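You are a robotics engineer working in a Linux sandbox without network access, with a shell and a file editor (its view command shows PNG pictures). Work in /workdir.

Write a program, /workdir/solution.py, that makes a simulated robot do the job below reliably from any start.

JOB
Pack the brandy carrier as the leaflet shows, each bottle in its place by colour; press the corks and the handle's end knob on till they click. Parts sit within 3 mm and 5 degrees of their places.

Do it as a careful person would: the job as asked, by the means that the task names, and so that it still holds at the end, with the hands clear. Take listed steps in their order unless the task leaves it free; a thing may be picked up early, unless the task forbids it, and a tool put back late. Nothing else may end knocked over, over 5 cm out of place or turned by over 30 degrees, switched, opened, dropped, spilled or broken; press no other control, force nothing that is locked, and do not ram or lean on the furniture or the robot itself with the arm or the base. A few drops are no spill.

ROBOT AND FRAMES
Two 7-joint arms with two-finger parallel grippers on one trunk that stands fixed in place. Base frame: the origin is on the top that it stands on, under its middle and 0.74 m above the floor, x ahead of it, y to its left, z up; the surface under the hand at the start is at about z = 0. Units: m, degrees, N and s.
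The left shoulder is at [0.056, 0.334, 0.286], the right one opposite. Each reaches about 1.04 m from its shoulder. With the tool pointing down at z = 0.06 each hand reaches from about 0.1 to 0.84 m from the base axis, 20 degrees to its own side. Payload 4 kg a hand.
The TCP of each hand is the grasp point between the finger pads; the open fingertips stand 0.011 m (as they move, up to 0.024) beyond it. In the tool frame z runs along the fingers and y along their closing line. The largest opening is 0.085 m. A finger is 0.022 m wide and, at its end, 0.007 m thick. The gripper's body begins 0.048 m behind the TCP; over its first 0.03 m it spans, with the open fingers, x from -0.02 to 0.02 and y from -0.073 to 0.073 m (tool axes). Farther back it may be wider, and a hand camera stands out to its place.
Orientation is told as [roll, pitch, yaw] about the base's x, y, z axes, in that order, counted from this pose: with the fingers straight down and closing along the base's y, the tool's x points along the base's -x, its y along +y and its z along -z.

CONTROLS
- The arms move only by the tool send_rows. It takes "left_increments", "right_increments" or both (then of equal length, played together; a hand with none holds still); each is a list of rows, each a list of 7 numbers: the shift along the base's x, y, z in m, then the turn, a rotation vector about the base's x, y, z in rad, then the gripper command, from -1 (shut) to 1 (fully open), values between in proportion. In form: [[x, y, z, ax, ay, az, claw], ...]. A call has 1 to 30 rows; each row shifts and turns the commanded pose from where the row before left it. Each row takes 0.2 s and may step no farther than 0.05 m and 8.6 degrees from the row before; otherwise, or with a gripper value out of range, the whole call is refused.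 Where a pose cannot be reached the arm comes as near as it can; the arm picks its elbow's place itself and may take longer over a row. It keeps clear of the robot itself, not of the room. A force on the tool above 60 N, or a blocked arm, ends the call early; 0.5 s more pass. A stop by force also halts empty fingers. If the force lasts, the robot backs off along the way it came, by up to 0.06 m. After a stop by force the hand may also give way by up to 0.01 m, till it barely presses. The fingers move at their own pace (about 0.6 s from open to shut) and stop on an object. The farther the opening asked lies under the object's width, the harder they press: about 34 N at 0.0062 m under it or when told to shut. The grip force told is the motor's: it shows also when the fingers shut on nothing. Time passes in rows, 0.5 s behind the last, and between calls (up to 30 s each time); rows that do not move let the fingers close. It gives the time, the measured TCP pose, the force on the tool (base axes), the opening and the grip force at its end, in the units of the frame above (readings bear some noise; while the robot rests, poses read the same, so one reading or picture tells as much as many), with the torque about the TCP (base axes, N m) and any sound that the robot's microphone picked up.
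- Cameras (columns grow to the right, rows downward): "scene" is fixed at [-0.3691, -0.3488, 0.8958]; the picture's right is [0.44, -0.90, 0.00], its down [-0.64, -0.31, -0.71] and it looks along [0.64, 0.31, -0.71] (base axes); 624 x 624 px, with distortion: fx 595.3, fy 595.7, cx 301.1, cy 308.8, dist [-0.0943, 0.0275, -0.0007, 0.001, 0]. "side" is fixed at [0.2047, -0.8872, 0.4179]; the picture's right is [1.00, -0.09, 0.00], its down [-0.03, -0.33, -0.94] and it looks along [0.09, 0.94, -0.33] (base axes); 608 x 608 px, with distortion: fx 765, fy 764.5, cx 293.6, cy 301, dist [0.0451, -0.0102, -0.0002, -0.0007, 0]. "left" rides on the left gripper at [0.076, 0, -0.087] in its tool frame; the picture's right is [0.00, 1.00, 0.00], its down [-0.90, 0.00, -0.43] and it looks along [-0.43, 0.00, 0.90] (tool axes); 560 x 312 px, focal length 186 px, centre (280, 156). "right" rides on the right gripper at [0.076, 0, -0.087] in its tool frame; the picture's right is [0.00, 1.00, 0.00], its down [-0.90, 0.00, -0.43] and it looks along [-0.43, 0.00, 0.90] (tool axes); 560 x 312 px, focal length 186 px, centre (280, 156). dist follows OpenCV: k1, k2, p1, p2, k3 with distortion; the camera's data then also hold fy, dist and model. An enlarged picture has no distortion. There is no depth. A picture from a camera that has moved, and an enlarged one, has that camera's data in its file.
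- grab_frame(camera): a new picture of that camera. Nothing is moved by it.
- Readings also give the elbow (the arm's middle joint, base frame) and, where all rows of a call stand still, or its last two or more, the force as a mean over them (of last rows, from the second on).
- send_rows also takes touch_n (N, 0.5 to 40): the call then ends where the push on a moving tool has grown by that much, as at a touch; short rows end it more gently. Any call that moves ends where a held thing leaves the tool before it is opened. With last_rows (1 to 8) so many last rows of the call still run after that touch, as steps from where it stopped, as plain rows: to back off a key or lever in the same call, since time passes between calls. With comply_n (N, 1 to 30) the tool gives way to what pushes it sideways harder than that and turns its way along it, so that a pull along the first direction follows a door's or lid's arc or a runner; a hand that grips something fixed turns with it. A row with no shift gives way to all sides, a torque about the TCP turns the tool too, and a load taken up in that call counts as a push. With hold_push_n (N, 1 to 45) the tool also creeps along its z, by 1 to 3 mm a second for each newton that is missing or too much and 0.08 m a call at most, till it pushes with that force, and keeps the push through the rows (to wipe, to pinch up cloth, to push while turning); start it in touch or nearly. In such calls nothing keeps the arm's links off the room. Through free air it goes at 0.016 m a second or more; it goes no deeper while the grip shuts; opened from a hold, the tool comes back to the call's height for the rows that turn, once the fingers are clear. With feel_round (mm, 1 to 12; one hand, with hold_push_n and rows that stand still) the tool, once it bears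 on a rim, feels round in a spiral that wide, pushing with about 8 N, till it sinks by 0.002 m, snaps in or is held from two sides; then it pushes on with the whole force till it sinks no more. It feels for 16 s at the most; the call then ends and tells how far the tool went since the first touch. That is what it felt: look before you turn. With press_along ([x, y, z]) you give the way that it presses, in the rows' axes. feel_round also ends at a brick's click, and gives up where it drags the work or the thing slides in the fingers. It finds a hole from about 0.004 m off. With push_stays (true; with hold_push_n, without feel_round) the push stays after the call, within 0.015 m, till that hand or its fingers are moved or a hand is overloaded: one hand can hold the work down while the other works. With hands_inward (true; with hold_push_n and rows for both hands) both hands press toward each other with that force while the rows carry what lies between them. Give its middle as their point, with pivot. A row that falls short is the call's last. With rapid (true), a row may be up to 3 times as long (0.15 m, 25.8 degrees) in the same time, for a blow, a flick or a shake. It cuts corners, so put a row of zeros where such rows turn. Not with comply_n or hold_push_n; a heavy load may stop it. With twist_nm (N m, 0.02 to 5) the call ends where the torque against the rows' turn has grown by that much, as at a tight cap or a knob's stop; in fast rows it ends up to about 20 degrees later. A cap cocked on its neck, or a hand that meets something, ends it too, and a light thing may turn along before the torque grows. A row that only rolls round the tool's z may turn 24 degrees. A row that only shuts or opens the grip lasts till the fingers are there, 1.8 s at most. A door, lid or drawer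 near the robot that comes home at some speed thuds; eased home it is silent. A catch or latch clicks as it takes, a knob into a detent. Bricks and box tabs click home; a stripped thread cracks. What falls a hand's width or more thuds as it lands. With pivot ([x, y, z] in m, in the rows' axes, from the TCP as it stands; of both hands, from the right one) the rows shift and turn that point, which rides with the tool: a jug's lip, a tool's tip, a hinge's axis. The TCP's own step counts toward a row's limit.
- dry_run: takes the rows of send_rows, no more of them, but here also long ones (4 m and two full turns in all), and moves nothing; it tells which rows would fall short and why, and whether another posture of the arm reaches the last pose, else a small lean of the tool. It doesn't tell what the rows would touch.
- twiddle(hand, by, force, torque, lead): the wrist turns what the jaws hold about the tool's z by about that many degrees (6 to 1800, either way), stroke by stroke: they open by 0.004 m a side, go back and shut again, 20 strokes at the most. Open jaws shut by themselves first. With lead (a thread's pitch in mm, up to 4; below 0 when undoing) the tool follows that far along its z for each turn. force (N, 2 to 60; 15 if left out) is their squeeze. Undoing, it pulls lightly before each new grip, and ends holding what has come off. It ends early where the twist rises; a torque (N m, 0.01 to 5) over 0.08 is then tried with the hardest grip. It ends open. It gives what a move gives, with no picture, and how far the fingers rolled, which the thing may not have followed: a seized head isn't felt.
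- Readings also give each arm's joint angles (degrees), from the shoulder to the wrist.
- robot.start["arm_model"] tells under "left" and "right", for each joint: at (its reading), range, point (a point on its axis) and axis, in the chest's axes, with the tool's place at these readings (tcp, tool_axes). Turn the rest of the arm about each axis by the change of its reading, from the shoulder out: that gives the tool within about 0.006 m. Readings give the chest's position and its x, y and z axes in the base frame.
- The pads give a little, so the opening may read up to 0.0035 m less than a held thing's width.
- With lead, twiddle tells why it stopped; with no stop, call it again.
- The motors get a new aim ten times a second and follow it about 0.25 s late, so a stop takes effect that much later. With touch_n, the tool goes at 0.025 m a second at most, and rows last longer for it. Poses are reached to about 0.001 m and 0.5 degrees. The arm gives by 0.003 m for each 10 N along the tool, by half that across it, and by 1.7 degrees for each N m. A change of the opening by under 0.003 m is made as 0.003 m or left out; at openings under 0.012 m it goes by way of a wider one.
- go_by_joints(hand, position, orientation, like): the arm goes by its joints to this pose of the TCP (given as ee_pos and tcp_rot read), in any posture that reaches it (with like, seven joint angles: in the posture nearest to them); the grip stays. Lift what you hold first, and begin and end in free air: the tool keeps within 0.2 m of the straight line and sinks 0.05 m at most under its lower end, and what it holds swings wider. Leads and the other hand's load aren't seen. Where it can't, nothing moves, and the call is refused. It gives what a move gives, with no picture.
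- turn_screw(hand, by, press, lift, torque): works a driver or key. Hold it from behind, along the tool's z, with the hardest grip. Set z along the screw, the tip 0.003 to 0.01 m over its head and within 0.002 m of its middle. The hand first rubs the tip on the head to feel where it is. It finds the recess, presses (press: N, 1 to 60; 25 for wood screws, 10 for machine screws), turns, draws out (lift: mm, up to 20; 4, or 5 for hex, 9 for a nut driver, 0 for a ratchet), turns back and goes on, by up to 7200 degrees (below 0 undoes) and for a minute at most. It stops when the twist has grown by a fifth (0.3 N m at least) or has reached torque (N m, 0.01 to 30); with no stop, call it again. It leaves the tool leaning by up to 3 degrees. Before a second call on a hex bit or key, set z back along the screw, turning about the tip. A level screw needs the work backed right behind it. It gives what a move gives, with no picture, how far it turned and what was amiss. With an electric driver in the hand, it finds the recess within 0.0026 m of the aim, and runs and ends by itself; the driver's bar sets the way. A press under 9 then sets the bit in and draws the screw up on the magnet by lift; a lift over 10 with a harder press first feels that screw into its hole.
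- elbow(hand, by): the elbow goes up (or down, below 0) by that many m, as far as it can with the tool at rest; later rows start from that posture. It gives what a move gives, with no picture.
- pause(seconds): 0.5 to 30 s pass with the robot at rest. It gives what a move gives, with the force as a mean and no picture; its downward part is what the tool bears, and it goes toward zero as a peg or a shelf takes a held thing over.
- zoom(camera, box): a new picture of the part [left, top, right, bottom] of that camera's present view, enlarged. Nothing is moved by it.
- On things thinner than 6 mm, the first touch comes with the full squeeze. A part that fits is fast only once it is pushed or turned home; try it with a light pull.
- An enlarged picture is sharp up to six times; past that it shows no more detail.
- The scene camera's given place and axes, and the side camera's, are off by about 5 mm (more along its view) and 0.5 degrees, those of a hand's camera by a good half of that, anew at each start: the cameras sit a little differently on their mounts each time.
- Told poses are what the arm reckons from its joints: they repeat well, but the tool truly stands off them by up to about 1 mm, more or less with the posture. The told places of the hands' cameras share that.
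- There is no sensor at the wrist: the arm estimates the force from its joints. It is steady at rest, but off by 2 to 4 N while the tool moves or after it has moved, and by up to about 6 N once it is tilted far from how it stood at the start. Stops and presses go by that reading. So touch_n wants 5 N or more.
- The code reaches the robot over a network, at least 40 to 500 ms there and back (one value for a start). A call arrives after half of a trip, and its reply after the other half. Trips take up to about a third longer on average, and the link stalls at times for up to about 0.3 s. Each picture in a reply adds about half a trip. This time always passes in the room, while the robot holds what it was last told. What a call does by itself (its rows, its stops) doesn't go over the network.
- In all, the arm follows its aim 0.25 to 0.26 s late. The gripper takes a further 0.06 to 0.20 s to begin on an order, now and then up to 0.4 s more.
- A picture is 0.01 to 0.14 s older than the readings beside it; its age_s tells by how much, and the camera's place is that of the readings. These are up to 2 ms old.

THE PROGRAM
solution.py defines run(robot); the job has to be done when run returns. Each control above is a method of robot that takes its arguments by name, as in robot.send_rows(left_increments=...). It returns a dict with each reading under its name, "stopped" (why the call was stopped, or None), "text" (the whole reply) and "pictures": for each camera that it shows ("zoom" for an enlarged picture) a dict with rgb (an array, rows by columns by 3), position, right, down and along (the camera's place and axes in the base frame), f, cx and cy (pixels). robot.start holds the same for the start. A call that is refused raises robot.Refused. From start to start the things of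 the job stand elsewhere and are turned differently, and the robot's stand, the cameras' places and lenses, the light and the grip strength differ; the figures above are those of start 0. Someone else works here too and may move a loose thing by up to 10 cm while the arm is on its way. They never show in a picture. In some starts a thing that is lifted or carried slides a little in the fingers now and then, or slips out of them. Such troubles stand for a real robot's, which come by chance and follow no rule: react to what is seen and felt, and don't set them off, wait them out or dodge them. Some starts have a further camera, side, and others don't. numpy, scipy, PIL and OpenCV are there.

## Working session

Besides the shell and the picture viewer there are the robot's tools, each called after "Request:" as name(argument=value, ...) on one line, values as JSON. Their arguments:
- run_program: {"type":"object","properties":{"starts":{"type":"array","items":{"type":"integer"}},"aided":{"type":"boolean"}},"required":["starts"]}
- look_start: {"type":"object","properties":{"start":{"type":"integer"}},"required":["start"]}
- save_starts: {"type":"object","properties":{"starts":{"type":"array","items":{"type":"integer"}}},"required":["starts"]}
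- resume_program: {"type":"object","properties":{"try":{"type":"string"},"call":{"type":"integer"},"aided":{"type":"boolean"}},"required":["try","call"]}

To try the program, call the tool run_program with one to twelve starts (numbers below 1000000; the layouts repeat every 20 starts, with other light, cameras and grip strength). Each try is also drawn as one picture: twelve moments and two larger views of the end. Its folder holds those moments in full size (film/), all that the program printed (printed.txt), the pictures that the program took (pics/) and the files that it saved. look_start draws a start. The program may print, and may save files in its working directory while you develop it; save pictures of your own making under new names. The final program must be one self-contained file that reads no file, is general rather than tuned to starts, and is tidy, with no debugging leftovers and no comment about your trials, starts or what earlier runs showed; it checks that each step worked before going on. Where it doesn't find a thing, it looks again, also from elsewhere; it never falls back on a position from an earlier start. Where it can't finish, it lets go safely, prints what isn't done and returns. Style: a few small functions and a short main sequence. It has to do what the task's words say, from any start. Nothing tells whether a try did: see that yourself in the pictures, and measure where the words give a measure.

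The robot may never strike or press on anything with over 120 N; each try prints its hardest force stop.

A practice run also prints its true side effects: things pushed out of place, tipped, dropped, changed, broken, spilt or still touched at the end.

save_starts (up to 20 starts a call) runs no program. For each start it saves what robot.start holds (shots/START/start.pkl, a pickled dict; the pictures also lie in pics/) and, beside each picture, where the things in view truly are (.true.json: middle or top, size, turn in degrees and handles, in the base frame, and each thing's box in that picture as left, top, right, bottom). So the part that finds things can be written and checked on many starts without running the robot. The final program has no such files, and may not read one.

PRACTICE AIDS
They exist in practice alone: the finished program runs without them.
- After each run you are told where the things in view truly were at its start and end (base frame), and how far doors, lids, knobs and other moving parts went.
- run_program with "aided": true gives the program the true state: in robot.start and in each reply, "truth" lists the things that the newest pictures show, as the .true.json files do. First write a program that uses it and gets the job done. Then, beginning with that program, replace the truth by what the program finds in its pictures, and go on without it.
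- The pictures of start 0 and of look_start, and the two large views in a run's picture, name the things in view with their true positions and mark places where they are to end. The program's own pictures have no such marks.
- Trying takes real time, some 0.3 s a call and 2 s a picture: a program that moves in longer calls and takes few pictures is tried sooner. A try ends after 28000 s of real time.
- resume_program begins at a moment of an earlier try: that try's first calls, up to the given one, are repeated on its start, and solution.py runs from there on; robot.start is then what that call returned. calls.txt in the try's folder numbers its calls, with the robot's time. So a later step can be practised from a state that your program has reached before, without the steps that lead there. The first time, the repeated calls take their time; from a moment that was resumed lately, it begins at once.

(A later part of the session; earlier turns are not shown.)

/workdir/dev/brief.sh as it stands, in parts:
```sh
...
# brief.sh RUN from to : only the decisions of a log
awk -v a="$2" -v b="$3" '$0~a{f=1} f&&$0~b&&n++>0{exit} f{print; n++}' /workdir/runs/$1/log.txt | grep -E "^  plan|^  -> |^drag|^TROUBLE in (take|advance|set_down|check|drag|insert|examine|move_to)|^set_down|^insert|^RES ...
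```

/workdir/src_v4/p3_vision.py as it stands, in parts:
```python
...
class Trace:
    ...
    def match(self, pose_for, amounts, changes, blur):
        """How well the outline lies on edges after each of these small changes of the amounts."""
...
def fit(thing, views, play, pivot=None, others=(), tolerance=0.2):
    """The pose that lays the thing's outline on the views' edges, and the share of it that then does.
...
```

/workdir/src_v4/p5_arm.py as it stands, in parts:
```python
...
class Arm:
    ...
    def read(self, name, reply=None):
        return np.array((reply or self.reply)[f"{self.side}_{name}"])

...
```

Request:
run_program(starts=[400,402,406,411,412,413,414,417,415,418,419,405])

```text
start 400: the program ran to its end; ended at 1752 s after 760 calls; force stops 0; side effects: none; picture: runs/019_start400/film.png
truly, at the start (base frame, m): bottle carrier middle [0.213, 0.096, 0.085], turned -72.0 degrees; divider card middle [0.32, -0.075, 0.029], turned 0.0 degrees; divider card middle [0.32, -0.125, 0.029], turned 0.0 degrees; plum brandy bottle middle [0.33, 0.452, 0.059], turned -128.0 degrees; quince brandy bottle middle [0.243, 0.439, 0.059], turned 46.0 degrees; sage brandy bottle middle [0.101, 0.204, 0.059], turned 18.0 degrees; cherry liqueur bottle middle [0.347, 0.353, 0.059], turned -63.0 degrees; walnut liqueur bottle middle [0.393, 0.147, 0.059], turned -49.0 degrees; fig brandy bottle middle [0.183, 0.306, 0.059], turned -41.0 degrees; handle rod middle [0.401, -0.2, 0.026], turned 0.0 degrees; cork middle [0.062, 0.08, 0.013], turned 35.0 degrees; cork middle [0.272, -0.03, 0.013], turned -87.0 degrees; cork middle [0.377, -0.368, 0.013], turned 68.0 degrees; cork middle [0.396, 0.058, 0.013], turned -163.0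 degrees; cork middle [0.257, -0.235, 0.013], turned -28.0 degrees; cork middle [0.066, -0.065, 0.013], turned 93.0 degrees
truly, at the end (base frame, m): bottle carrier middle [0.495, 0.335, 0.085], turned -91.0 degrees; divider card middle [0.495, 0.313, 0.033], turned -1.0 degrees; divider card middle [0.496, 0.357, 0.033], turned -1.0 degrees; plum brandy bottle middle [0.474, 0.38, 0.067], turned 81.0 degrees; quince brandy bottle middle [0.474, 0.336, 0.067], turned -31.0 degrees; sage brandy bottle middle [0.471, 0.29, 0.067], turned -163.0 degrees; cherry liqueur bottle middle [0.52, 0.379, 0.067], turned -125.0 degrees; walnut liqueur bottle middle [0.519, 0.334, 0.067], turned 25.0 degrees; fig brandy bottle middle [0.516, 0.289, 0.067], turned 49.0 degrees; handle rod middle [0.496, 0.331, 0.151], turned -1.0 degrees; cork middle [0.474, 0.38, 0.126], turned -130.0 degrees; cork middle [0.471, 0.29, 0.126], turned -151.0 degrees; cork middle [0.519, 0.334, 0.126], turned 157.0 degrees; cork middle [0.52, 0.379, 0.126], turned 145.0 degrees; cork middle [0.516, 0.289, 0.126], turned 106.0 degrees; cork middle [0.474, 0.336, 0.126], turned 62.0 degrees
Trouble: the left card does not go in
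Trouble: the red bottle's cork is not where it was
Trouble: the green bottle's cork is not where it was
Trouble: the handle rod keeps moving

start 402: the program ran to its end; ended at 1361 s after 535 calls; force stops 0; side effects: none; picture: runs/019_start402/film.png
truly, at the start (base frame, m): bottle carrier middle [0.379, 0.031, 0.085], turned -92.0 degrees; divider card middle [0.42, -0.125, 0.029], turned 0.0 degrees; divider card middle [0.42, -0.175, 0.029], turned 0.0 degrees; plum brandy bottle middle [0.431, 0.362, 0.059], turned 115.0 degrees; quince brandy bottle middle [0.288, 0.35, 0.059], turned 172.0 degrees; sage brandy bottle middle [0.305, 0.203, 0.059], turned 36.0 degrees; cherry liqueur bottle middle [0.34, 0.285, 0.059], turned -75.0 degrees; walnut liqueur bottle middle [0.444, 0.195, 0.059], turned 112.0 degrees; fig brandy bottle middle [0.173, 0.273, 0.059], turned -71.0 degrees; handle rod middle [0.501, -0.25, 0.026], turned 0.0 degrees; cork middle [0.638, -0.167, 0.013], turned -155.0 degrees; cork middle [0.134, -0.212, 0.013], turned 26.0 degrees; cork middle [0.499, -0.021, 0.013], turned -110.0 degrees; cork middle [0.192, -0.218, 0.013], turned -26.0 degrees; cork middle [0.331, -0.277, 0.013], turned -113.0 degrees; cork middle [0.221, 0.093, 0.013], turned 17.0 degrees
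truly, at the end (base frame, m): bottle carrier middle [0.364, 0.043, 0.085], turned -90.0 degrees; divider card middle [0.364, 0.02, 0.033], turned 0.0 degrees; divider card middle [0.363, 0.065, 0.033], turned -1.0 degrees; plum brandy bottle middle [0.342, 0.087, 0.067], turned -65.0 degrees; quince brandy bottle middle [0.341, 0.044, 0.067], turned 127.0 degrees; sage brandy bottle middle [0.342, -0.002, 0.067], turned -143.0 degrees; cherry liqueur bottle middle [0.386, 0.088, 0.067], turned -120.0 degrees; walnut liqueur bottle middle [0.387, 0.043, 0.067], turned 82.0 degrees; fig brandy bottle middle [0.387, -0.003, 0.067], turned 20.0 degrees; handle rod middle [0.363, 0.039, 0.151], turned 0.0 degrees; cork middle [0.387, 0.043, 0.126], turned -125.0 degrees; cork middle [0.342, 0.087, 0.126], turned -108.0 degrees; cork middle [0.386, 0.088, 0.126], turned -124.0 degrees; cork middle [0.387, -0.003, 0.126], turned -101.0 degrees; cork middle [0.342, -0.002, 0.126], turned -4.0 degrees; cork middle [0.341, 0.044, 0.126], turned -13.0 degrees
Trouble: the yellow bottle's cork is not where it was

start 406: the program ran to its end; ended at 1092 s after 474 calls; force stops 0; side effects: none; picture: runs/019_start406/film.png
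truly, at the start (base frame, m): bottle carrier middle [0.191, 0.042, 0.085], turned 101.0 degrees; divider card middle [0.32, -0.175, 0.029], turned 0.0 degrees; divider card middle [0.32, -0.225, 0.029], turned 0.0 degrees; plum brandy bottle middle [0.332, 0.346, 0.059], turned -142.0 degrees; quince brandy bottle middle [0.127, 0.26, 0.059], turned -109.0 degrees; sage brandy bottle middle [0.184, 0.17, 0.059], turned 155.0 degrees; cherry liqueur bottle middle [0.341, 0.205, 0.059], turned -100.0 degrees; walnut liqueur bottle middle [0.343, -0.018, 0.059], turned -87.0 degrees; fig brandy bottle middle [0.257, 0.246, 0.059], turned -72.0 degrees; handle rod middle [0.401, -0.3, 0.026], turned 0.0 degrees; cork middle [0.124, -0.188, 0.013], turned -23.0 degrees; cork middle [0.055, -0.064, 0.013], turned -163.0 degrees; cork middle [0.093, 0.123, 0.013], turned -48.0 degrees; cork middle [0.447, -0.069, 0.013], turned 156.0 degrees; cork middle [0.288, 0.073, 0.013], turned -180.0 degrees; cork middle [0.307, -0.315, 0.013], turned 159.0 degrees
truly, at the end (base frame, m): bottle carrier middle [0.547, -0.14, 0.085], turned -91.0 degrees; divider card middle [0.547, -0.162, 0.033], turned -1.0 degrees; divider card middle [0.547, -0.118, 0.033], turned 1.0 degrees; plum brandy bottle middle [0.525, -0.096, 0.067], turned 7.0 degrees; quince brandy bottle middle [0.525, -0.14, 0.067], turned 129.0 degrees; sage brandy bottle middle [0.525, -0.185, 0.067], turned -85.0 degrees; cherry liqueur bottle middle [0.57, -0.095, 0.067], turned -101.0 degrees; walnut liqueur bottle middle [0.57, -0.14, 0.067], turned -88.0 degrees; fig brandy bottle middle [0.569, -0.186, 0.067], turned -87.0 degrees; handle rod middle [0.547, -0.144, 0.151], turned -1.0 degrees; cork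 middle [0.569, -0.186, 0.126], turned 66.0 degrees; cork middle [0.525, -0.096, 0.126], turned 121.0 degrees; cork middle [0.525, -0.14, 0.126], turned -94.0 degrees; cork middle [0.57, -0.14, 0.126], turned -115.0 degrees; cork middle [0.57, -0.095, 0.126], turned 90.0 degrees; cork middle [0.525, -0.185, 0.126], turned -96.0 degrees

start 411: the program ran to its end; ended at 1093 s after 470 calls; force stops 0; side effects: none; picture: runs/019_start411/film.png
truly, at the start (base frame, m): bottle carrier middle [0.362, 0.057, 0.085], turned -94.0 degrees; divider card middle [0.42, -0.125, 0.029], turned 0.0 degrees; divider card middle [0.42, -0.175, 0.029], turned 0.0 degrees; plum brandy bottle middle [0.467, 0.342, 0.059], turned 101.0 degrees; quince brandy bottle middle [0.328, 0.498, 0.059], turned 23.0 degrees; sage brandy bottle middle [0.329, 0.249, 0.059], turned -152.0 degrees; cherry liqueur bottle middle [0.368, 0.334, 0.059], turned -56.0 degrees; walnut liqueur bottle middle [0.433, 0.262, 0.059], turned -170.0 degrees; fig brandy bottle middle [0.198, 0.275, 0.059], turned 94.0 degrees; handle rod middle [0.501, -0.25, 0.026], turned 0.0 degrees; cork middle [0.207, 0.088, 0.013], turned 119.0 degrees; cork middle [0.454, -0.018, 0.013], turned -134.0 degrees; cork middle [0.335, -0.273, 0.013], turned -44.0 degrees; cork middle [0.485, 0.114, 0.013], turned -72.0 degrees; cork middle [0.537, -0.019, 0.013], turned 87.0 degrees; cork middle [0.152, -0.216, 0.013], turned 75.0 degrees
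truly, at the end (base frame, m): bottle carrier middle [0.344, 0.079, 0.085], turned -90.0 degrees; divider card middle [0.344, 0.057, 0.033], turned 0.0 degrees; divider card middle [0.343, 0.102, 0.033], turned 1.0 degrees; plum brandy bottle middle [0.321, 0.123, 0.067], turned 11.0 degrees; quince brandy bottle middle [0.321, 0.079, 0.067], turned -52.0 degrees; sage brandy bottle middle [0.322, 0.035, 0.067], turned -136.0 degrees; cherry liqueur bottle middle [0.367, 0.124, 0.067], turned -130.0 degrees; walnut liqueur bottle middle [0.367, 0.08, 0.067], turned 145.0 degrees; fig brandy bottle middle [0.366, 0.034, 0.067], turned 169.0 degrees; handle rod middle [0.344, 0.075, 0.151], turned 0.0 degrees; cork middle [0.321, 0.123, 0.126], turned 41.0 degrees; cork middle [0.367, 0.08, 0.126], turned -178.0 degrees; cork middle [0.366, 0.034, 0.126], turned 17.0 degrees; cork middle [0.367, 0.124, 0.126], turned -58.0 degrees; cork middle [0.321, 0.079, 0.126], turned 72.0 degrees; cork middle [0.322, 0.035, 0.126], turned 31.0 degrees

start 412: the program ran to its end; ended at 2534 s after 908 calls; force stops 0; side effects: none; picture: runs/019_start412/film.png
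truly, at the start (base frame, m): bottle carrier middle [0.397, 0.057, 0.085], turned 123.0 degrees; divider card middle [0.42, -0.125, 0.029], turned 0.0 degrees; divider card middle [0.42, -0.175, 0.029], turned 0.0 degrees; plum brandy bottle middle [0.506, 0.302, 0.059], turned 133.0 degrees; quince brandy bottle middle [0.272, 0.296, 0.059], turned -149.0 degrees; sage brandy bottle middle [0.303, 0.184, 0.059], turned -91.0 degrees; cherry liqueur bottle middle [0.412, 0.386, 0.059], turned 7.0 degrees; walnut liqueur bottle middle [0.516, 0.061, 0.059], turned 174.0 degrees; fig brandy bottle middle [0.403, 0.197, 0.059], turned 103.0 degrees; handle rod middle [0.501, -0.25, 0.026], turned 0.0 degrees; cork middle [0.167, -0.028, 0.013], turned -114.0 degrees; cork middle [0.346, -0.202, 0.011], turned -105.0 degrees; cork middle [0.107, -0.238, 0.013], turned -56.0 degrees; cork middle [0.624, -0.257, 0.013], turned 103.0 degrees; cork middle [0.206, 0.047, 0.013], turned 58.0 degrees; cork middle [0.252, 0.082, 0.013], turned -178.0 degrees
truly, at the end (base frame, m): bottle carrier middle [0.402, 0.04, 0.085], turned -90.0 degrees; divider card middle [0.402, 0.017, 0.033], turned 0.0 degrees; divider card middle [0.403, 0.062, 0.033], turned -180.0 degrees; plum brandy bottle middle [0.38, 0.084, 0.067], turned -46.0 degrees; quince brandy bottle middle [0.379, 0.038, 0.067], turned -179.0 degrees; sage brandy bottle middle [0.38, -0.006, 0.067], turned -30.0 degrees; cherry liqueur bottle middle [0.425, 0.084, 0.067], turned -68.0 degrees; walnut liqueur bottle middle [0.425, 0.04, 0.067], turned 144.0 degrees; fig brandy bottle middle [0.424, -0.006, 0.067], turned -138.0 degrees; handle rod middle [0.501, -0.25, 0.026], turned 0.0 degrees; cork middle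 [0.38, 0.084, 0.126], turned -128.0 degrees; cork middle [0.347, -0.199, 0.011], turned -119.0 degrees; cork middle [0.424, -0.006, 0.126], turned -26.0 degrees; cork middle [0.425, 0.084, 0.126], turned -104.0 degrees; cork middle [0.252, -0.005, 0.011], turned 48.0 degrees; cork middle [0.425, 0.04, 0.126], turned 168.0 degrees
Trouble: the purple bottle's cork is not where it was
Trouble: the purple bottle's cork does not go in
Trouble: the yellow bottle's cork is not where it was
Trouble: the yellow bottle's cork is not where it was
Trouble: the yellow bottle's cork is not where it was
Trouble: the yellow bottle's cork is not where it was
Trouble: the yellow bottle's cork is not where it was
Trouble: the yellow bottle's cork is not where it was
Trouble: the yellow bottle's cork is not where it was
Trouble: the yellow bottle's cork is not where it was
Trouble: the yellow bottle's cork is not where it was
Trouble: the yellow bottle's cork is not where it was
Trouble: the yellow bottle's cork is not where it was
Trouble: the yellow bottle's cork is not where it was
Stopping: gave up on the yellow bottle's cork. Not done: yellow bottle's cork, green bottle's cork, handle rod, end knob

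start 413: the program ran to its end; ended at 1008 s after 475 calls; force stops 0; side effects: none; picture: runs/019_start413/film.png
truly, at the start (base frame, m): bottle carrier middle [0.405, -0.129, 0.085], turned 15.0 degrees; divider card middle [0.42, -0.275, 0.029], turned 0.0 degrees; divider card middle [0.42, -0.325, 0.029], turned 0.0 degrees; plum brandy bottle middle [0.478, 0.231, 0.059], turned -141.0 degrees; quince brandy bottle middle [0.21, 0.283, 0.059], turned -151.0 degrees; sage brandy bottle middle [0.177, -0.068, 0.059], turned -148.0 degrees; cherry liqueur bottle middle [0.367, 0.107, 0.059], turned -80.0 degrees; walnut liqueur bottle middle [0.469, 0.006, 0.059], turned 71.0 degrees; fig brandy bottle middle [0.226, 0.074, 0.059], turned -23.0 degrees; handle rod middle [0.501, -0.4, 0.026], turned 0.0 degrees; cork middle [0.276, -0.107, 0.013], turned -9.0 degrees; cork middle [0.619, -0.256, 0.013], turned 82.0 degrees; cork middle [0.377, -0.225, 0.013], turned 97.0 degrees; cork middle [0.249, -0.175, 0.013], turned -179.0 degrees; cork middle [0.431, -0.4, 0.013], turned 121.0 degrees; cork middle [0.239, -0.389, 0.013], turned -18.0 degrees
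truly, at the end (base frame, m): bottle carrier middle [0.384, -0.101, 0.085], turned -89.0 degrees; divider card middle [0.384, -0.123, 0.033], turned 0.0 degrees; divider card middle [0.384, -0.078, 0.033], turned 1.0 degrees; plum brandy bottle middle [0.361, -0.056, 0.067], turned 145.0 degrees; quince brandy bottle middle [0.362, -0.101, 0.067], turned -166.0 degrees; sage brandy bottle middle [0.363, -0.145, 0.067], turned -87.0 degrees; cherry liqueur bottle middle [0.406, -0.056, 0.067], turned -110.0 degrees; walnut liqueur bottle middle [0.407, -0.1, 0.067], turned 86.0 degrees; fig brandy bottle middle [0.407, -0.146, 0.067], turned -22.0 degrees; handle rod middle [0.385, -0.104, 0.151], turned 1.0 degrees; cork middle [0.407, -0.146, 0.126], turned -82.0 degrees; cork middle [0.407, -0.1, 0.126], turned 162.0 degrees; cork middle [0.406, -0.056, 0.126], turned 111.0 degrees; cork middle [0.362, -0.101, 0.126], turned -148.0 degrees; cork middle [0.361, -0.056, 0.126], turned -178.0 degrees; cork middle [0.363, -0.145, 0.126], turned 163.0 degrees

start 414: the program ran to its end; ended at 1287 s after 548 calls; force stops 0; side effects: none; picture: runs/019_start414/film.png
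truly, at the start (base frame, m): bottle carrier middle [0.272, 0.096, 0.085], turned 170.0 degrees; divider card middle [0.42, -0.075, 0.029], turned 0.0 degrees; divider card middle [0.42, -0.125, 0.029], turned 0.0 degrees; plum brandy bottle middle [0.431, 0.408, 0.059], turned -94.0 degrees; quince brandy bottle middle [0.227, 0.49, 0.059], turned 169.0 degrees; sage brandy bottle middle [0.231, 0.275, 0.059], turned -49.0 degrees; cherry liqueur bottle middle [0.474, 0.265, 0.059], turned 75.0 degrees; walnut liqueur bottle middle [0.4, 0.301, 0.059], turned -178.0 degrees; fig brandy bottle middle [0.308, 0.361, 0.059], turned -95.0 degrees; handle rod middle [0.501, -0.2, 0.026], turned 0.0 degrees; cork middle [0.187, -0.104, 0.013], turned 51.0 degrees; cork middle [0.354, -0.217, 0.013], turned -131.0 degrees; cork middle [0.424, -0.257, 0.013], turned 136.0 degrees; cork middle [0.659, -0.08, 0.013], turned -1.0 degrees; cork middle [0.446, 0.144, 0.013], turned 104.0 degrees; cork middle [0.4, -0.038, 0.013], turned 28.0 degrees
truly, at the end (base frame, m): bottle carrier middle [0.326, 0.121, 0.085], turned -90.0 degrees; divider card middle [0.326, 0.099, 0.033], turned -1.0 degrees; divider card middle [0.326, 0.143, 0.033], turned -1.0 degrees; plum brandy bottle middle [0.305, 0.165, 0.067], turned 176.0 degrees; quince brandy bottle middle [0.303, 0.122, 0.067], turned 79.0 degrees; sage brandy bottle middle [0.303, 0.075, 0.067], turned 161.0 degrees; cherry liqueur bottle middle [0.348, 0.165, 0.067], turned 30.0 degrees; walnut liqueur bottle middle [0.349, 0.12, 0.067], turned 136.0 degrees; fig brandy bottle middle [0.348, 0.075, 0.067], turned -35.0 degrees; handle rod middle [0.326, 0.117, 0.151], turned 0.0 degrees; cork middle [0.303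, 0.075, 0.126], turned 100.0 degrees; cork middle [0.305, 0.165, 0.126], turned 5.0 degrees; cork middle [0.303, 0.122, 0.126], turned 165.0 degrees; cork middle [0.348, 0.075, 0.126], turned 28.0 degrees; cork middle [0.349, 0.12, 0.126], turned 43.0 degrees; cork middle [0.348, 0.165, 0.126], turned 74.0 degrees
Trouble: the fingers missed the green bottle's cork

start 417: the program ran to its end; ended at 1271 s after 487 calls; force stops 0; side effects: none; picture: runs/019_start417/film.png
truly, at the start (base frame, m): bottle carrier middle [0.228, -0.021, 0.085], turned 145.0 degrees; divider card middle [0.42, -0.225, 0.029], turned 0.0 degrees; divider card middle [0.42, -0.275, 0.029], turned 0.0 degrees; plum brandy bottle middle [0.313, 0.276, 0.059], turned -15.0 degrees; quince brandy bottle middle [0.111, 0.2, 0.059], turned 176.0 degrees; sage brandy bottle middle [0.415, 0.129, 0.059], turned 50.0 degrees; cherry liqueur bottle middle [0.391, 0.253, 0.059], turned 49.0 degrees; walnut liqueur bottle middle [0.39, -0.008, 0.059], turned 95.0 degrees; fig brandy bottle middle [0.281, 0.138, 0.059], turned 97.0 degrees; handle rod middle [0.501, -0.35, 0.026], turned 0.0 degrees; cork middle [0.256, -0.355, 0.013], turned -21.0 degrees; cork middle [0.453, -0.06, 0.013], turned -135.0 degrees; cork middle [0.399, -0.311, 0.013], turned 65.0 degrees; cork middle [0.205, -0.362, 0.013], turned 50.0 degrees; cork middle [0.575, -0.307, 0.013], turned 100.0 degrees; cork middle [0.351, -0.37, 0.013], turned 44.0 degrees
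truly, at the end (base frame, m): bottle carrier middle [0.285, -0.001, 0.085], turned -90.0 degrees; divider card middle [0.286, -0.023, 0.033], turned 0.0 degrees; divider card middle [0.285, 0.022, 0.033], turned -1.0 degrees; plum brandy bottle middle [0.263, 0.044, 0.067], turned -135.0 degrees; quince brandy bottle middle [0.263, 0.0, 0.067], turned -124.0 degrees; sage brandy bottle middle [0.263, -0.045, 0.067], turned -130.0 degrees; cherry liqueur bottle middle [0.308, 0.043, 0.067], turned 4.0 degrees; walnut liqueur bottle middle [0.307, -0.002, 0.067], turned 79.0 degrees; fig brandy bottle middle [0.309, -0.046, 0.067], turned 97.0 degrees; handle rod middle [0.285, -0.004, 0.151], turned 0.0 degrees; cork middle [0.263, 0.0, 0.126], turned 95.0 degrees; cork middle [0.308, 0.043, 0.126], turned -147.0 degrees; cork middle [0.309, -0.046, 0.126], turned 50.0 degrees; cork middle [0.263, -0.045, 0.126], turned 178.0 degrees; cork middle [0.307, -0.002, 0.126], turned -170.0 degrees; cork middle [0.263, 0.044, 0.126], turned -16.0 degrees

start 415: the program ran to its end; ended at 1474 s after 620 calls; force stops 0; side effects: none; picture: runs/019_start415/film.png
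truly, at the start (base frame, m): bottle carrier middle [0.255, 0.047, 0.085], turned 153.0 degrees; divider card middle [0.37, -0.125, 0.029], turned 0.0 degrees; divider card middle [0.37, -0.175, 0.029], turned 0.0 degrees; plum brandy bottle middle [0.395, 0.419, 0.059], turned -117.0 degrees; quince brandy bottle middle [0.275, 0.379, 0.059], turned 155.0 degrees; sage brandy bottle middle [0.123, 0.176, 0.059], turned -64.0 degrees; cherry liqueur bottle middle [0.386, 0.345, 0.059], turned -88.0 degrees; walnut liqueur bottle middle [0.418, 0.207, 0.059], turned -32.0 degrees; fig brandy bottle middle [0.185, 0.336, 0.059], turned 149.0 degrees; handle rod middle [0.451, -0.25, 0.026], turned 0.0 degrees; cork middle [0.372, -0.26, 0.013], turned 7.0 degrees; cork middle [0.186, -0.236, 0.01], turned -33.0 degrees; cork middle [0.542, -0.2, 0.013], turned 97.0 degrees; cork middle [0.406, -0.005, 0.013], turned 60.0 degrees; cork middle [0.303, 0.211, 0.013], turned -28.0 degrees; cork middle [0.599, -0.127, 0.013], turned -29.0 degrees
truly, at the end (base frame, m): bottle carrier middle [0.306, 0.061, 0.085], turned -90.0 degrees; divider card middle [0.306, 0.038, 0.033], turned 1.0 degrees; divider card middle [0.305, 0.083, 0.033], turned 1.0 degrees; plum brandy bottle middle [0.283, 0.105, 0.067], turned 63.0 degrees; quince brandy bottle middle [0.282, 0.061, 0.067], turned 106.0 degrees; sage brandy bottle middle [0.283, 0.016, 0.067], turned 9.0 degrees; cherry liqueur bottle middle [0.328, 0.106, 0.067], turned -134.0 degrees; walnut liqueur bottle middle [0.328, 0.061, 0.067], turned -77.0 degrees; fig brandy bottle middle [0.329, 0.016, 0.067], turned -148.0 degrees; handle rod middle [0.306, 0.057, 0.151], turned 0.0 degrees; cork middle [0.329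, 0.016, 0.126], turned 36.0 degrees; cork middle [0.283, 0.016, 0.126], turned 42.0 degrees; cork middle [0.328, 0.106, 0.126], turned 104.0 degrees; cork middle [0.328, 0.061, 0.126], turned 75.0 degrees; cork middle [0.283, 0.105, 0.126], turned -178.0 degrees; cork middle [0.282, 0.061, 0.126], turned 1.0 degrees
Trouble: the left hand stopped on its way: stopped in row 4 (left hand): the held thing left the tool; the commanded pose is now the measured one
Trouble: the left hand stopped on its way: stopped in row 4 (left hand): the held thing left the tool; the commanded pose is now the measured one
Trouble: the green bottle's cork is not where it was

start 418: the program ran to its end; ended at 1487 s after 568 calls; force stops 0; side effects: none; picture: runs/019_start418/film.png
truly, at the start (base frame, m): bottle carrier middle [0.367, -0.09, 0.085], turned 4.0 degrees; divider card middle [0.42, -0.225, 0.029], turned 0.0 degrees; divider card middle [0.42, -0.275, 0.029], turned 0.0 degrees; plum brandy bottle middle [0.471, 0.297, 0.059], turned -128.0 degrees; quince brandy bottle middle [0.368, 0.284, 0.059], turned 65.0 degrees; sage brandy bottle middle [0.161, 0.003, 0.059], turned 156.0 degrees; cherry liqueur bottle middle [0.292, 0.102, 0.059], turned 112.0 degrees; walnut liqueur bottle middle [0.355, 0.019, 0.059], turned 12.0 degrees; fig brandy bottle middle [0.251, 0.217, 0.059], turned -75.0 degrees; handle rod middle [0.501, -0.35, 0.026], turned 0.0 degrees; cork middle [0.28, -0.373, 0.013], turned 134.0 degrees; cork middle [0.376, 0.082, 0.013], turned 97.0 degrees; cork middle [0.169, -0.208, 0.013], turned -135.0 degrees; cork middle [0.594, -0.126, 0.013], turned -92.0 degrees; cork middle [0.118, -0.231, 0.013], turned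 -90.0 degrees; cork middle [0.259, -0.037, 0.013], turned 176.0 degrees
truly, at the end (base frame, m): bottle carrier middle [0.485, 0.019, 0.085], turned -90.0 degrees; divider card middle [0.485, -0.003, 0.033], turned 0.0 degrees; divider card middle [0.485, 0.042, 0.033], turned 1.0 degrees; plum brandy bottle middle [0.462, 0.064, 0.067], turned 74.0 degrees; quince brandy bottle middle [0.461, 0.019, 0.067], turned 35.0 degrees; sage brandy bottle middle [0.463, -0.025, 0.067], turned -114.0 degrees; cherry liqueur bottle middle [0.508, 0.064, 0.067], turned 98.0 degrees; walnut liqueur bottle middle [0.507, 0.02, 0.067], turned 16.0 degrees; fig brandy bottle middle [0.507, -0.026, 0.067], turned 15.0 degrees; handle rod middle [0.485, 0.016, 0.151], turned 0.0 degrees; cork middle [0.463, -0.025, 0.126], turned -108.0 degrees; cork middle [0.507, 0.02, 0.126], turned 96.0 degrees; cork middle [0.508, 0.064, 0.126], turned -150.0 degrees; cork middle [0.462, 0.064, 0.126], turned -15.0 degrees; cork middle [0.461, 0.019, 0.126], turned 91.0 degrees; cork middle [0.507, -0.026, 0.126], turned -150.0 degrees
Trouble: the right hand stopped on its way: stopped in row 4 (right hand): the held thing left the tool; the commanded pose is now the measured one
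Trouble: the left hand stopped on its way: stopped in row 4 (left hand): the held thing left the tool; the commanded pose is now the measured one

start 419: the program ran to its end; ended at 1075 s after 477 calls; force stops 0; side effects: none; picture: runs/019_start419/film.png
truly, at the start (base frame, m): bottle carrier middle [0.402, 0.104, 0.085], turned -74.0 degrees; divider card middle [0.42, -0.125, 0.029], turned 0.0 degrees; divider card middle [0.42, -0.175, 0.029], turned 0.0 degrees; plum brandy bottle middle [0.427, 0.43, 0.059], turned -6.0 degrees; quince brandy bottle middle [0.082, 0.238, 0.059], turned 57.0 degrees; sage brandy bottle middle [0.239, 0.204, 0.059], turned -132.0 degrees; cherry liqueur bottle middle [0.347, 0.353, 0.059], turned -46.0 degrees; walnut liqueur bottle middle [0.415, 0.254, 0.059], turned -93.0 degrees; fig brandy bottle middle [0.233, 0.275, 0.059], turned -80.0 degrees; handle rod middle [0.501, -0.25, 0.026], turned 0.0 degrees; cork middle [0.235, -0.288, 0.013], turned 55.0 degrees; cork middle [0.252, 0.045, 0.013], turned -139.0 degrees; cork middle [0.163, 0.117, 0.013], turned -4.0 degrees; cork middle [0.411, -0.049, 0.013], turned -146.0 degrees; cork middle [0.265, -0.024, 0.013], turned -107.0 degrees; cork middle [0.603, -0.074, 0.013], turned -62.0 degrees
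truly, at the end (base frame, m): bottle carrier middle [0.384, 0.08, 0.085], turned -90.0 degrees; divider card middle [0.384, 0.058, 0.033], turned 0.0 degrees; divider card middle [0.384, 0.103, 0.033], turned 0.0 degrees; plum brandy bottle middle [0.361, 0.125, 0.067], turned -112.0 degrees; quince brandy bottle middle [0.362, 0.08, 0.067], turned -18.0 degrees; sage brandy bottle middle [0.362, 0.035, 0.067], turned -86.0 degrees; cherry liqueur bottle middle [0.407, 0.125, 0.067], turned -106.0 degrees; walnut liqueur bottle middle [0.406, 0.079, 0.067], turned -122.0 degrees; fig brandy bottle middle [0.407, 0.035, 0.067], turned -5.0 degrees; handle rod middle [0.384, 0.076, 0.151], turned 0.0 degrees; cork middle [0.362, 0.035, 0.126], turned 85.0 degrees; cork middle [0.407, 0.125, 0.126], turned -124.0 degrees; cork middle [0.361, 0.125, 0.126], turned 31.0 degrees; cork middle [0.406, 0.079, 0.126], turned -162.0 degrees; cork middle [0.407, 0.035, 0.126], turned -94.0 degrees; cork middle [0.362, 0.08, 0.126], turned -9.0 degrees

start 405: the program ran to its end; ended at 1059 s after 496 calls; force stops 0; side effects: none; picture: runs/019_start405/film.png
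truly, at the start (base frame, m): bottle carrier middle [0.212, 0.055, 0.085], turned 78.0 degrees; divider card middle [0.37, -0.175, 0.029], turned 0.0 degrees; divider card middle [0.37, -0.225, 0.029], turned 0.0 degrees; plum brandy bottle middle [0.351, 0.329, 0.059], turned 10.0 degrees; quince brandy bottle middle [0.24, 0.388, 0.059], turned -64.0 degrees; sage brandy bottle middle [0.096, 0.07, 0.059], turned 3.0 degrees; cherry liqueur bottle middle [0.392, 0.215, 0.059], turned -3.0 degrees; walnut liqueur bottle middle [0.425, 0.151, 0.059], turned 114.0 degrees; fig brandy bottle middle [0.255, 0.216, 0.059], turned -129.0 degrees; handle rod middle [0.451, -0.3, 0.026], turned 0.0 degrees; cork middle [0.329, -0.313, 0.013], turned 126.0 degrees; cork middle [0.336, 0.07, 0.013], turned -23.0 degrees; cork middle [0.078, -0.148, 0.013], turned 88.0 degrees; cork middle [0.419, 0.049, 0.013], turned 103.0 degrees; cork middle [0.08, -0.035, 0.013], turned 105.0 degrees; cork middle [0.345, -0.034, 0.013], turned 122.0 degrees
truly, at the end (base frame, m): bottle carrier middle [0.526, 0.002, 0.085], turned -90.0 degrees; divider card middle [0.526, -0.021, 0.033], turned -1.0 degrees; divider card middle [0.526, 0.024, 0.033], turned -179.0 degrees; plum brandy bottle middle [0.503, 0.046, 0.067], turned -125.0 degrees; quince brandy bottle middle [0.503, 0.001, 0.067], turned -33.0 degrees; sage brandy bottle middle [0.503, -0.043, 0.067], turned 78.0 degrees; cherry liqueur bottle middle [0.548, 0.047, 0.067], turned -47.0 degrees; walnut liqueur bottle middle [0.548, 0.002, 0.067], turned 128.0 degrees; fig brandy bottle middle [0.548, -0.044, 0.067], turned -39.0 degrees; handle rod middle [0.526, -0.002, 0.151], turned 0.0 degrees; cork middle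 [0.548, 0.002, 0.126], turned 81.0 degrees; cork middle [0.503, 0.046, 0.126], turned -99.0 degrees; cork middle [0.548, -0.044, 0.126], turned 133.0 degrees; cork middle [0.548, 0.047, 0.126], turned -140.0 degrees; cork middle [0.503, -0.043, 0.126], turned -120.0 degrees; cork middle [0.503, 0.001, 0.126], turned 123.0 degrees
```

```bash
cd /workdir; for s in 400 402 412 414 415 418; do echo "== $s"; grep -E -B2 "^TROUBLE in (take|advance)" runs/019_start$s/log.txt | grep -v "^--" | sed -E "s/ +/ /g; s/ cpu.*//; s/err.*//" | cut -c1-170 | head -24; done
```

```text
== 400
 172.0 l n1 {'touch_n': 7} -> [506. 322.4 170.2] h0.5 t-17.0 
 173.0 l n1 {'touch_n': 7} -> [506.7 322.7 170.4] h0.2 t-17.2 
TROUBLE in advance: the left card does not go in
 665.3 l n1 -> [276.4 -30.3 83.6] h-44.8 t-10.1 
 fit122 red bottle's cork share 0.12 d[ 9.55 -12.93 -0.04 0. 0. 0.03] at [283.44 -41.52 -0.18] yaw -0.0
TROUBLE in take: the red bottle's cork is not where it was
 1103.5 l n19 -> [332.6 4.2 82. ] h-44.9 t-0.2 
 fit211 green bottle's cork share 0.22 d[ 3.24 -6.14 0.2 0. 0. 0.01] at [335.24 -2.14 0.2 ] yaw 0.0
TROUBLE in take: the green bottle's cork is not where it was
 fit278 handle rod share 0.73 d[ 0.16 -0.01 -0.18 0.05 -0.61 0.09] at [486.85 215.16 152.98] yaw 78.4
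 1429.3 r n1 -> [486. 219.1 169.4] h266.4 t-28.6 
TROUBLE in advance: the handle rod keeps moving
== 402
 893.9 r n22 -> [ 331.4 -274.8 83.3] h14.9 t-10.2 
 fit176 yellow bottle's cork share 0.00 d[0. 0. 0. 0. 0. 0.] at [ 328. -276. 0.] yaw 0.0
TROUBLE in take: the yellow bottle's cork is not where it was
== 412
 706.1 l n19 -> [204.6 44.5 83. ] h-59.8 t-10.1 
 fit159 purple bottle's cork share 0.02 d[ 4.36 -9.7 -0.07 0. 0. 0.03] at [208.36 38.3 -0.07] yaw 0.0
TROUBLE in take: the purple bottle's cork is not where it was
 884.0 l n1 -> [373.3 79.2 171.4] h45.6 t24.0 
 886.0 l n1 {'touch_n': 7} -> [374.1 78.9 161.4] h45.5 t24.0 
TROUBLE in advance: the purple bottle's cork does not go in
 1075.5 l n19 -> [255.6 -8.1 81.8] h-60.1 t-0.5 
 fit220 yellow bottle's cork share 0.47 d[ 2.37 -2.54 -0.55 0. 0. 0.16] at [258.37 -10.54 -0.55] yaw 0.2
TROUBLE in take: the yellow bottle's cork is not where it was
 1203.8 r n25 -> [ 355.3 -196.1 82.5] h-0.2 t-9.9 
 fit223 yellow bottle's cork share 0.47 d[ 2.1 -2.99 -0.6 0. 0. 0.17] at [ 354.1 -198.99 -0.6 ] yaw 0.2
TROUBLE in take: the yellow bottle's cork is not where it was
 1332.8 r n37 -> [255.8 -8.4 82.1] h59.8 t-0.2 
 fit226 yellow bottle's cork share 0.19 d[0.94 4.5 0.06 0. 0. 0.03] at [256.94 -3.5 0.06] yaw 0.0
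TROUBLE in take: the yellow bottle's cork is not where it was
 1465.9 l n13 -> [ 347.5 -196.9 83. ] h0.0 t0.2 
 fit229 yellow bottle's cork share 0.48 d[ 7.69 -2.28 -0.41 0. 0. 0.17] at [ 355.69 -198.28 -0.41] yaw 0.2
TROUBLE in take: the yellow bottle's cork is not where it was
 1587.2 l n19 -> [256.6 -7.3 82. ] h240.0 t0.1 
 fit232 yellow bottle's cork share 0.37 d[-3.23 -2.47 -0.19 0. 0. -0.16] at [252.77 -10.47 -0.19] yaw -0.2
TROUBLE in take: the yellow bottle's cork is not where it was
 1716.7 l n25 -> [ 352.2 -195.9 82.9] h195.2 t-0.0 
 fit235 yellow bottle's cork share 0.27 d[-5.84 -2.37 -0.08 0. 0. 0.02] at [ 346.16 -198.37 -0.08] yaw 0.0
TROUBLE in take: the yellow bottle's cork is not where it was
== 414
 883.3 l n3 {'touch_n': 7} -> [ 186. -104.5 36.9] h-74.9 t-0.1 
 884.5 l n1 -> [ 186.1 -104.5 37.2] h-74.9 t-0.0 
TROUBLE in take: the fingers missed the green bottle's cork
== 415
 1092.9 l n1 -> [ 186.6 -239.3 83.2] h269.8 t10.4 
 fit204 green bottle's cork share 0.41 d[ 0.22 -0.28 0.01 0. 0. 0.08] at [ 186.97 -244.07 0.23] yaw 0.0
TROUBLE in take: the green bottle's cork is not where it was
== 418
```

```bash
cd /workdir; awk '/^pack purple bottle.s cork/{f=1} f' runs/019_start412/log.txt | grep -E "^  plan|^  -> |^drag|recognise|^TROUBLE in (take|advance|set_down|check|drag|insert|examine|move_to)|^set_down|^insert|^pack|fit.*cork" | sed -E "s/ cpu [0-9.]+//; s/ +/ /g; s/array//g" | cut -c1-200 | head -70
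```

```text
pack purple bottle's cork
 plan14 left pick [205.6 45.2 38.1] h-60.0 t-10.0 put [378.1 82.3 151.8] h225.4 t-10.0 c1.6
 fit159 purple bottle's cork share 0.02 d[ 4.36 -9.7 -0.07 0. 0. 0.03] at [208.36 38.3 -0.07] yaw 0.0
TROUBLE in take: the purple bottle's cork is not where it was
 fit160 recognise purple bottle's cork [(0.7, 63, -50, [245.0, 6.0, 5.0]), (0.67, 64, -50, [245.0, 6.0, 5.0]), (0.67, 64, -50, [245.0, 6.0, 5.0]), (0.44, 56, -57, [245.0, 7.0, 4.0])]
 -> (([252., -2., 10.]), 'z', ([ 0.58, -0.69, 0.43]), 'y', ([0.76, 0.64, 0. ]))
pack purple bottle's cork
 plan16 left pick [ 344.8 -200. 38.1] h0.0 t10.0 put [377.6 81.8 151.6] h45.3 t10.0 c2.6
 fit162 purple bottle's cork share 0.60 d[ 6.65 0.77 -0.62 0. 0. -0.18] at [ 354.65 -199.23 -0.62] yaw -0.2
 fit163 purple bottle's cork share 0.58 d[ 0.51 -0.12 -0.11 0. 0. 0.03] at [ 355.16 -199.35 -0.72] yaw -0.2
insert left purple bottle's cork 
 fit167 purple bottle's cork share 0.39 d[ 0.22 0.17 0.32 -0.06 0.07 0. ] at [380.61 83.93 184.24] yaw 45.2
 fit168 purple bottle's cork share 0.64 d[ 3.89 0.02 1.92 0.01 -13.91 0.01] at [376.59 80.15 183.56] yaw 45.3
 fit172 purple bottle's cork share 0.56 d[ 0.13 0.15 -0.06 -0.04 0. 0.01] at [381.28 84.91 184.41] yaw 45.3
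 fit173 purple bottle's cork share 0.66 d[ 1.11 0.24 -0.23 -0.08 -2.71 0.01] at [380.65 84.12 184.63] yaw 45.2
 fit177 purple bottle's cork share 0.69 d[ 0.07 -0.15 -0.08 0.08 -0.02 0.01] at [379.72 84.86 133.4 ] yaw 45.8
 fit178 purple bottle's cork share 0.70 d[ 0.87 -0.06 -0.39 0.03 -1.97 0.01] at [379.32 84.26 133.76] yaw 45.8
 fit182 purple bottle's cork share 0.68 d[-0.13 0.06 0.03 -0.01 -0.01 0.01] at [380.49 84.25 132.7 ] yaw 45.8
 fit183 purple bottle's cork share 0.62 d[-0.75 0.06 0.86 -0.02 -0.02 0. ] at [380.33 84.07 131.68] yaw 45.8
 fit187 purple bottle's cork share 0.70 d[ 0.06 -0.07 0.09 0.05 0.06 0.01] at [380.37 86.94 133.06] yaw 45.8
 fit188 purple bottle's cork share 0.69 d[-0.59 -0.1 0.52 0.06 1.13 0.01] at [380.56 87.18 132.56] yaw 45.9
 fit192 purple bottle's cork share 0.59 d[-0.07 0.11 0.2 -0.03 -0.13 0. ] at [382.18 85.92 132.47] yaw 45.5
 fit193 purple bottle's cork share 0.65 d[ 0.29 0.14 1.41 -0.05 -2.84 -0. ] at [381.5 85.16 131.17] yaw 45.5
 fit197 purple bottle's cork share 0.49 d[-0.16 -0. 0.09 0.01 -0.05 0. ] at [378.89 84.72 132.71] yaw 45.5
 fit198 purple bottle's cork share 0.55 d[-1.87 0.15 2.97 -0.07 -0.02 -0. ] at [378.79 84.3 129.39] yaw 45.5
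TROUBLE in advance: the purple bottle's cork does not go in
TROUBLE in insert: the purple bottle's cork does not go in
set_down left 
 fit199 purple bottle's cork share 0.54 d[ 0.13 -0.02 0.15 0.05 0.06 0.01] at [ 355.13 -199.3 29.2 ] yaw 0.0
 fit200 purple bottle's cork share 0.58 d[-0.74 0.03 1.55 0.03 0.51 0.02] at [ 355.21 -199.37 27.63] yaw 0.0
 fit201 recognise purple bottle's cork [(0.78, 65, -1, [334.0, -198.0, 6.0]), (0.77, 64, 2, [333.0, -199.0, 6.0]), (0.77, 64, -1, [333.0, -199.0, 6.0]), (0.73, 64, -2, [333.0, -198.0, 5.0])]
 -> (([ 345., -199., 10.]), 'z', ([0.9 , 0.03, 0.43]), 'y', ([-0.03, 1. , 0. ]))
pack purple bottle's cork
 plan18 left pick [166.4 -30.8 38.1] h240.0 t-10.0 put [377.6 82. 151.6] h224.8 t-10.0 c1.5
 fit203 purple bottle's cork share 0.83 d[ 0.07 -0.19 -0.2 0. 0. -0.05] at [168.07 -28.19 -0.2 ] yaw -0.0
insert left purple bottle's cork 
 fit207 purple bottle's cork share 0.62 d[-0.15 0.06 0.22 0. -0.03 -0. ] at [380.52 83.52 183.74] yaw -14.9
 fit208 purple bottle's cork share 0.62 d[-0.58 0.14 2.13 -0.07 -2.7 0.01] at [382.21 85.41 182.11] yaw -14.9
 fit212 purple bottle's cork share 0.65 d[-0.04 0.02 0.23 0.02 -0.11 -0. ] at [381.03 85.36 132.55] yaw -14.4
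 fit213 purple bottle's cork share 0.68 d[-0.63 0.09 1.57 -0.01 -0.64 -0. ] at [381.79 86.26 131.37] yaw -14.4
 fit216 purple bottle's cork share 0.79 d[ 0.09 -0.82 0.88 -0.67 0.73 0.03] at [380.78 84.23 114.15] yaw -89.5
 fit219 purple bottle's cork share 0.79 d[ 0.01 -1.18 -0.15 -0.26 0.28 0.03] at [380.67 83.85 113.31] yaw -89.5
pack yellow bottle's cork
 plan19 left pick [256. -8. 37.5] h-60.0 t0.0 put [381.1 40.1 151. ] h-44.5 t0.0 c1.3
 fit220 yellow bottle's cork share 0.47 d[ 2.37 -2.54 -0.55 0. 0. 0.16] at [258.37 -10.54 -0.55] yaw 0.2
TROUBLE in take: the yellow bottle's cork is not where it was
 fit221 recognise yellow bottle's cork [(0.68, 63, -49, [244.0, 4.0, 5.0]), (0.63, 64, -49, [244.0, 4.0, 5.0]), (0.63, 64, -49, [244.0, 4.0, 5.0]), (0.62, 62, -49, [244.0, 4.0, 5.0])]
 -> (([251., -5., 10.]), 'z', ([ 0.59, -0.67, 0.45]), 'y', ([0.72, 0.69, 0.09]))
pack yellow bottle's cork
 plan21 right pick [ 355.2 -196. 38.1] h0.0 t-10.0 put [382.3 41.6 151.6] h44.8 t-10.0 c2.8
 fit223 yellow bottle's cork share 0.47 d[ 2.1 -2.99 -0.6 0. 0. 0.17] at [ 354.1 -198.99 -0.6 ] yaw 0.2
TROUBLE in take: the yellow bottle's cork is not where it was
 fit224 recognise yellow bottle's cork [(0.79, 64, 2, [334.0, -200.0, 6.0]), (0.78, 64, 2, [334.0, -200.0, 6.0]), (0.78, 64, 2, [334.0, -200.0, 6.0]), (0.78, 64, 2, [334.0, -200.0, 6.0])]
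 -> (([ 345., -200., 10.]), 'z', ([0.9 , 0.03, 0.43]), 'y', ([-0.04, 1. , 0. ]))
pack yellow bottle's cork
 plan23 right pick [256. -8. 37.5] h60.0 t0.0 put [379.8 39.1 151. ] h45.3 t0.0 c1.4
 fit226 yellow bottle's cork share 0.19 d[0.94 4.5 0.06 0. 0. 0.03] at [256.94 -3.5 0.06] yaw 0.0
TROUBLE in take: the yellow bottle's cork is not where it was
 fit227 recognise yellow bottle's cork [(0.64, 65, -49, [244.0, 4.0, 6.0]), (0.62, 64, -49, [244.0, 4.0, 5.0]), (0.61, 64, -49, [244.0, 4.0, 5.0]), (0.58, 60, -48, [245.0, 3.0, 5.0])]
 -> (([251., -5., 10.]), 'z', ([ 0.59, -0.68, 0.43]), 'y', ([0.75, 0.66, 0. ]))
pack yellow bottle's cork
 plan25 left pick [ 348. -196. 37.5] h0.0 t0.0 put [380. 39.5 151. ] h44.5 t0.0 c2.6
 fit229 yellow bottle's cork share 0.48 d[ 7.69 -2.28 -0.41 0. 0. 0.17] at [ 355.69 -198.28 -0.41] yaw 0.2
TROUBLE in take: the yellow bottle's cork is not where it was
 fit230 recognise yellow bottle's cork [(0.74, 65, 1, [334.0, -199.0, 6.0]), (0.74, 65, 0, [334.0, -199.0, 6.0]), (0.73, 65, 0, [334.0, -199.0, 6.0]), (0.73, 65, 0, [334.0, -199.0, 6.0])]
 -> (([ 345., -198., 10.]), 'z', ([0.9 , 0.01, 0.43]), 'y', ([-0.01, 1. , 0. ]))
pack yellow bottle's cork
 plan27 left pick [256. -8. 37.5] h240.0 t0.0 put [380. 39.4 151. ] h44.7 t0.0 c1.5
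 fit232 yellow bottle's cork share 0.37 d[-3.23 -2.47 -0.19 0. 0. -0.16] at [252.77 -10.47 -0.19] yaw -0.2
TROUBLE in take: the yellow bottle's cork is not where it was
```

```bash
cd /workdir; cat > tmp/ts.py <<'E'
import glob,re,collections,numpy as np
S=collections.defaultdict(list)
for f in sorted(glob.glob('runs/01[49]_start*/log.txt')):
    L=open(f).read().splitlines(); intake=False
    for i,l in enumerate(L):
        if l.startswith('take '): intake=True; continue
        if not l.startswith(' ') and not l.startswith('unwind'): intake=False
        m=re.match(r"  fit(\d+) (.*) share ([\d.]+)",l)
        if intake and m: S[m[2].split()[-1]].append((float(m[3]),f.split('/')[1][4:]+':'+m[1]))
for k,v in S.items():
    v.sort(); print(k,len(v),'pct5,25,50',np.percentile([a for a,_ in v],[5,25,50]).round(2)); print('   ',[(a,b.replace('start','')) for a,b in v if a<(0.72 if k=='cork' else 0.62)][:45])
E
python3 tmp/ts.py
```

```text
carrier 27 pct5,25,50 [0.16 0.82 0.85]
    [(0.11, '116:7'), (0.11, '118:7'), (0.26, '108:7')]
card 51 pct5,25,50 [0.84 0.9  0.98]
    []
bottle 142 pct5,25,50 [0.76 0.79 0.82]
    []
cork 167 pct5,25,50 [0.27 0.86 0.91]
    [(0.0, '402:176'), (0.02, '412:159'), (0.12, '400:122'), (0.17, '110:195'), (0.19, '412:226'), (0.22, '400:211'), (0.24, '116:193'), (0.24, '412:244'), (0.27, '412:235'), (0.27, '412:253'), (0.3, '412:241'), (0.3, '412:247'), (0.33, '107:195'), (0.37, '412:232'), (0.39, '412:250'), (0.4, '412:238'), (0.41, '415:204'), (0.47, '412:220'), (0.47, '412:223'), (0.48, '412:229'), (0.5, '415:203'), (0.58, '412:163'), (0.6, '412:162')]
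rod 25 pct5,25,50 [0.79 0.91 0.94]
    []
knob 21 pct5,25,50 [0.85 0.87 0.89]
    []
```

```bash
cd /workdir; awk '/^insert left left card/{f=1} f&&/^recover/{exit} f' runs/019_start400/log.txt | sed -E "s/ +/ /g; s/ cpu.*//; s/\[ /[/g" | cut -c1-190 | tail -42
```

```text
insert left left card 
 162.5 l n22 -> [505.1 322.7 241. ] h0.4 t-14.9 err[-0.6 -0.7 0.9 0. -0. 0.4] F[-0. -2. 1.] w2.7 g16 e49 
 fit13 carrier share 0.53 d[1.08 0.03 0.19 0. 0. 0.19] at [480.74 299.77 0.17] yaw -89.8
 fit14 carrier share 0.53 d[1.12 0.04 0.24 0. 0. 0.19] at [480.76 299.73 0.22] yaw -89.8
 fit15 left card share 0.96 d[-0.08 0. 0.02 -0.05 0.19 0.04] at [480.22 322.41 184.4 ] yaw 0.4
 fit16 left card share 0.96 d[-0.29 0.01 0.31 -0. 0.14 0.05] at [479.89 322.45 184.2 ] yaw 0.4
 165.0 l n1 -> [505.8 322.1 239.3] h-0.1 t-14.9 err[0. -0.2 -1. -0.2 -0.2 -0.3] F[-1. -2. 2.] w2.7 g16 e49 
advance left left card 
 168.4 l n1 {'touch_n': 7} -> [505.4 321.6 181.6] h0.1 t-16.6 err[-1.3 -0.8 60.7 0.4 -1.5 -0.2] F[-1. -2. 1.] w2.7 g16 e50 stopped in row 1: the force on the tool changed by as mu 
 169.6 l n1 {'touch_n': 7} -> [506.4 322.4 177.2] h0.2 t-16.8 err[-1.8 0. 56.3 0.2 -1.3 -0. ] F[0. -2. 1.] w2.7 g16 e50 stopped in row 3: the force on the tool changed by as mu 
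 170.9 l n1 {'touch_n': 7} -> [506. 322.2 172.6] h0.4 t-16.8 err[0.8 -0.1 51.7 0. -1.3 0.2] F[-0. -1. 1.] w2.7 g16 e51 stopped in row 3: the force on the tool changed by as mu 
 172.0 l n1 {'touch_n': 7} -> [506. 322.4 170.2] h0.5 t-17.0 err[-0.7 -1.5 49.3 0.3 -1.1 0.3] F[-1. -3. 2.] w2.7 g16 e51 stopped in row 2: the force on the tool changed by as mu 
 173.0 l n1 {'touch_n': 7} -> [506.7 322.7 170.4] h0.2 t-17.2 err[0. 1.8 49.5 0. -0.9 -0. ] F[-0. -1. 1.] w2.7 g16 e51 stopped in row 2: the force on the tool changed by as mu 
TROUBLE in advance: the left card does not go in
 181.0 l n2 -> [506.1 322.8 241.6] h0.4 t-15.3 err[0.3 0.5 1.3 0. 0.2 0.2] F[-1. -1. 0.] w2.7 g16 e44 
TROUBLE in insert: the left card does not go in
TROUBLE in pack: the left card does not go in
```

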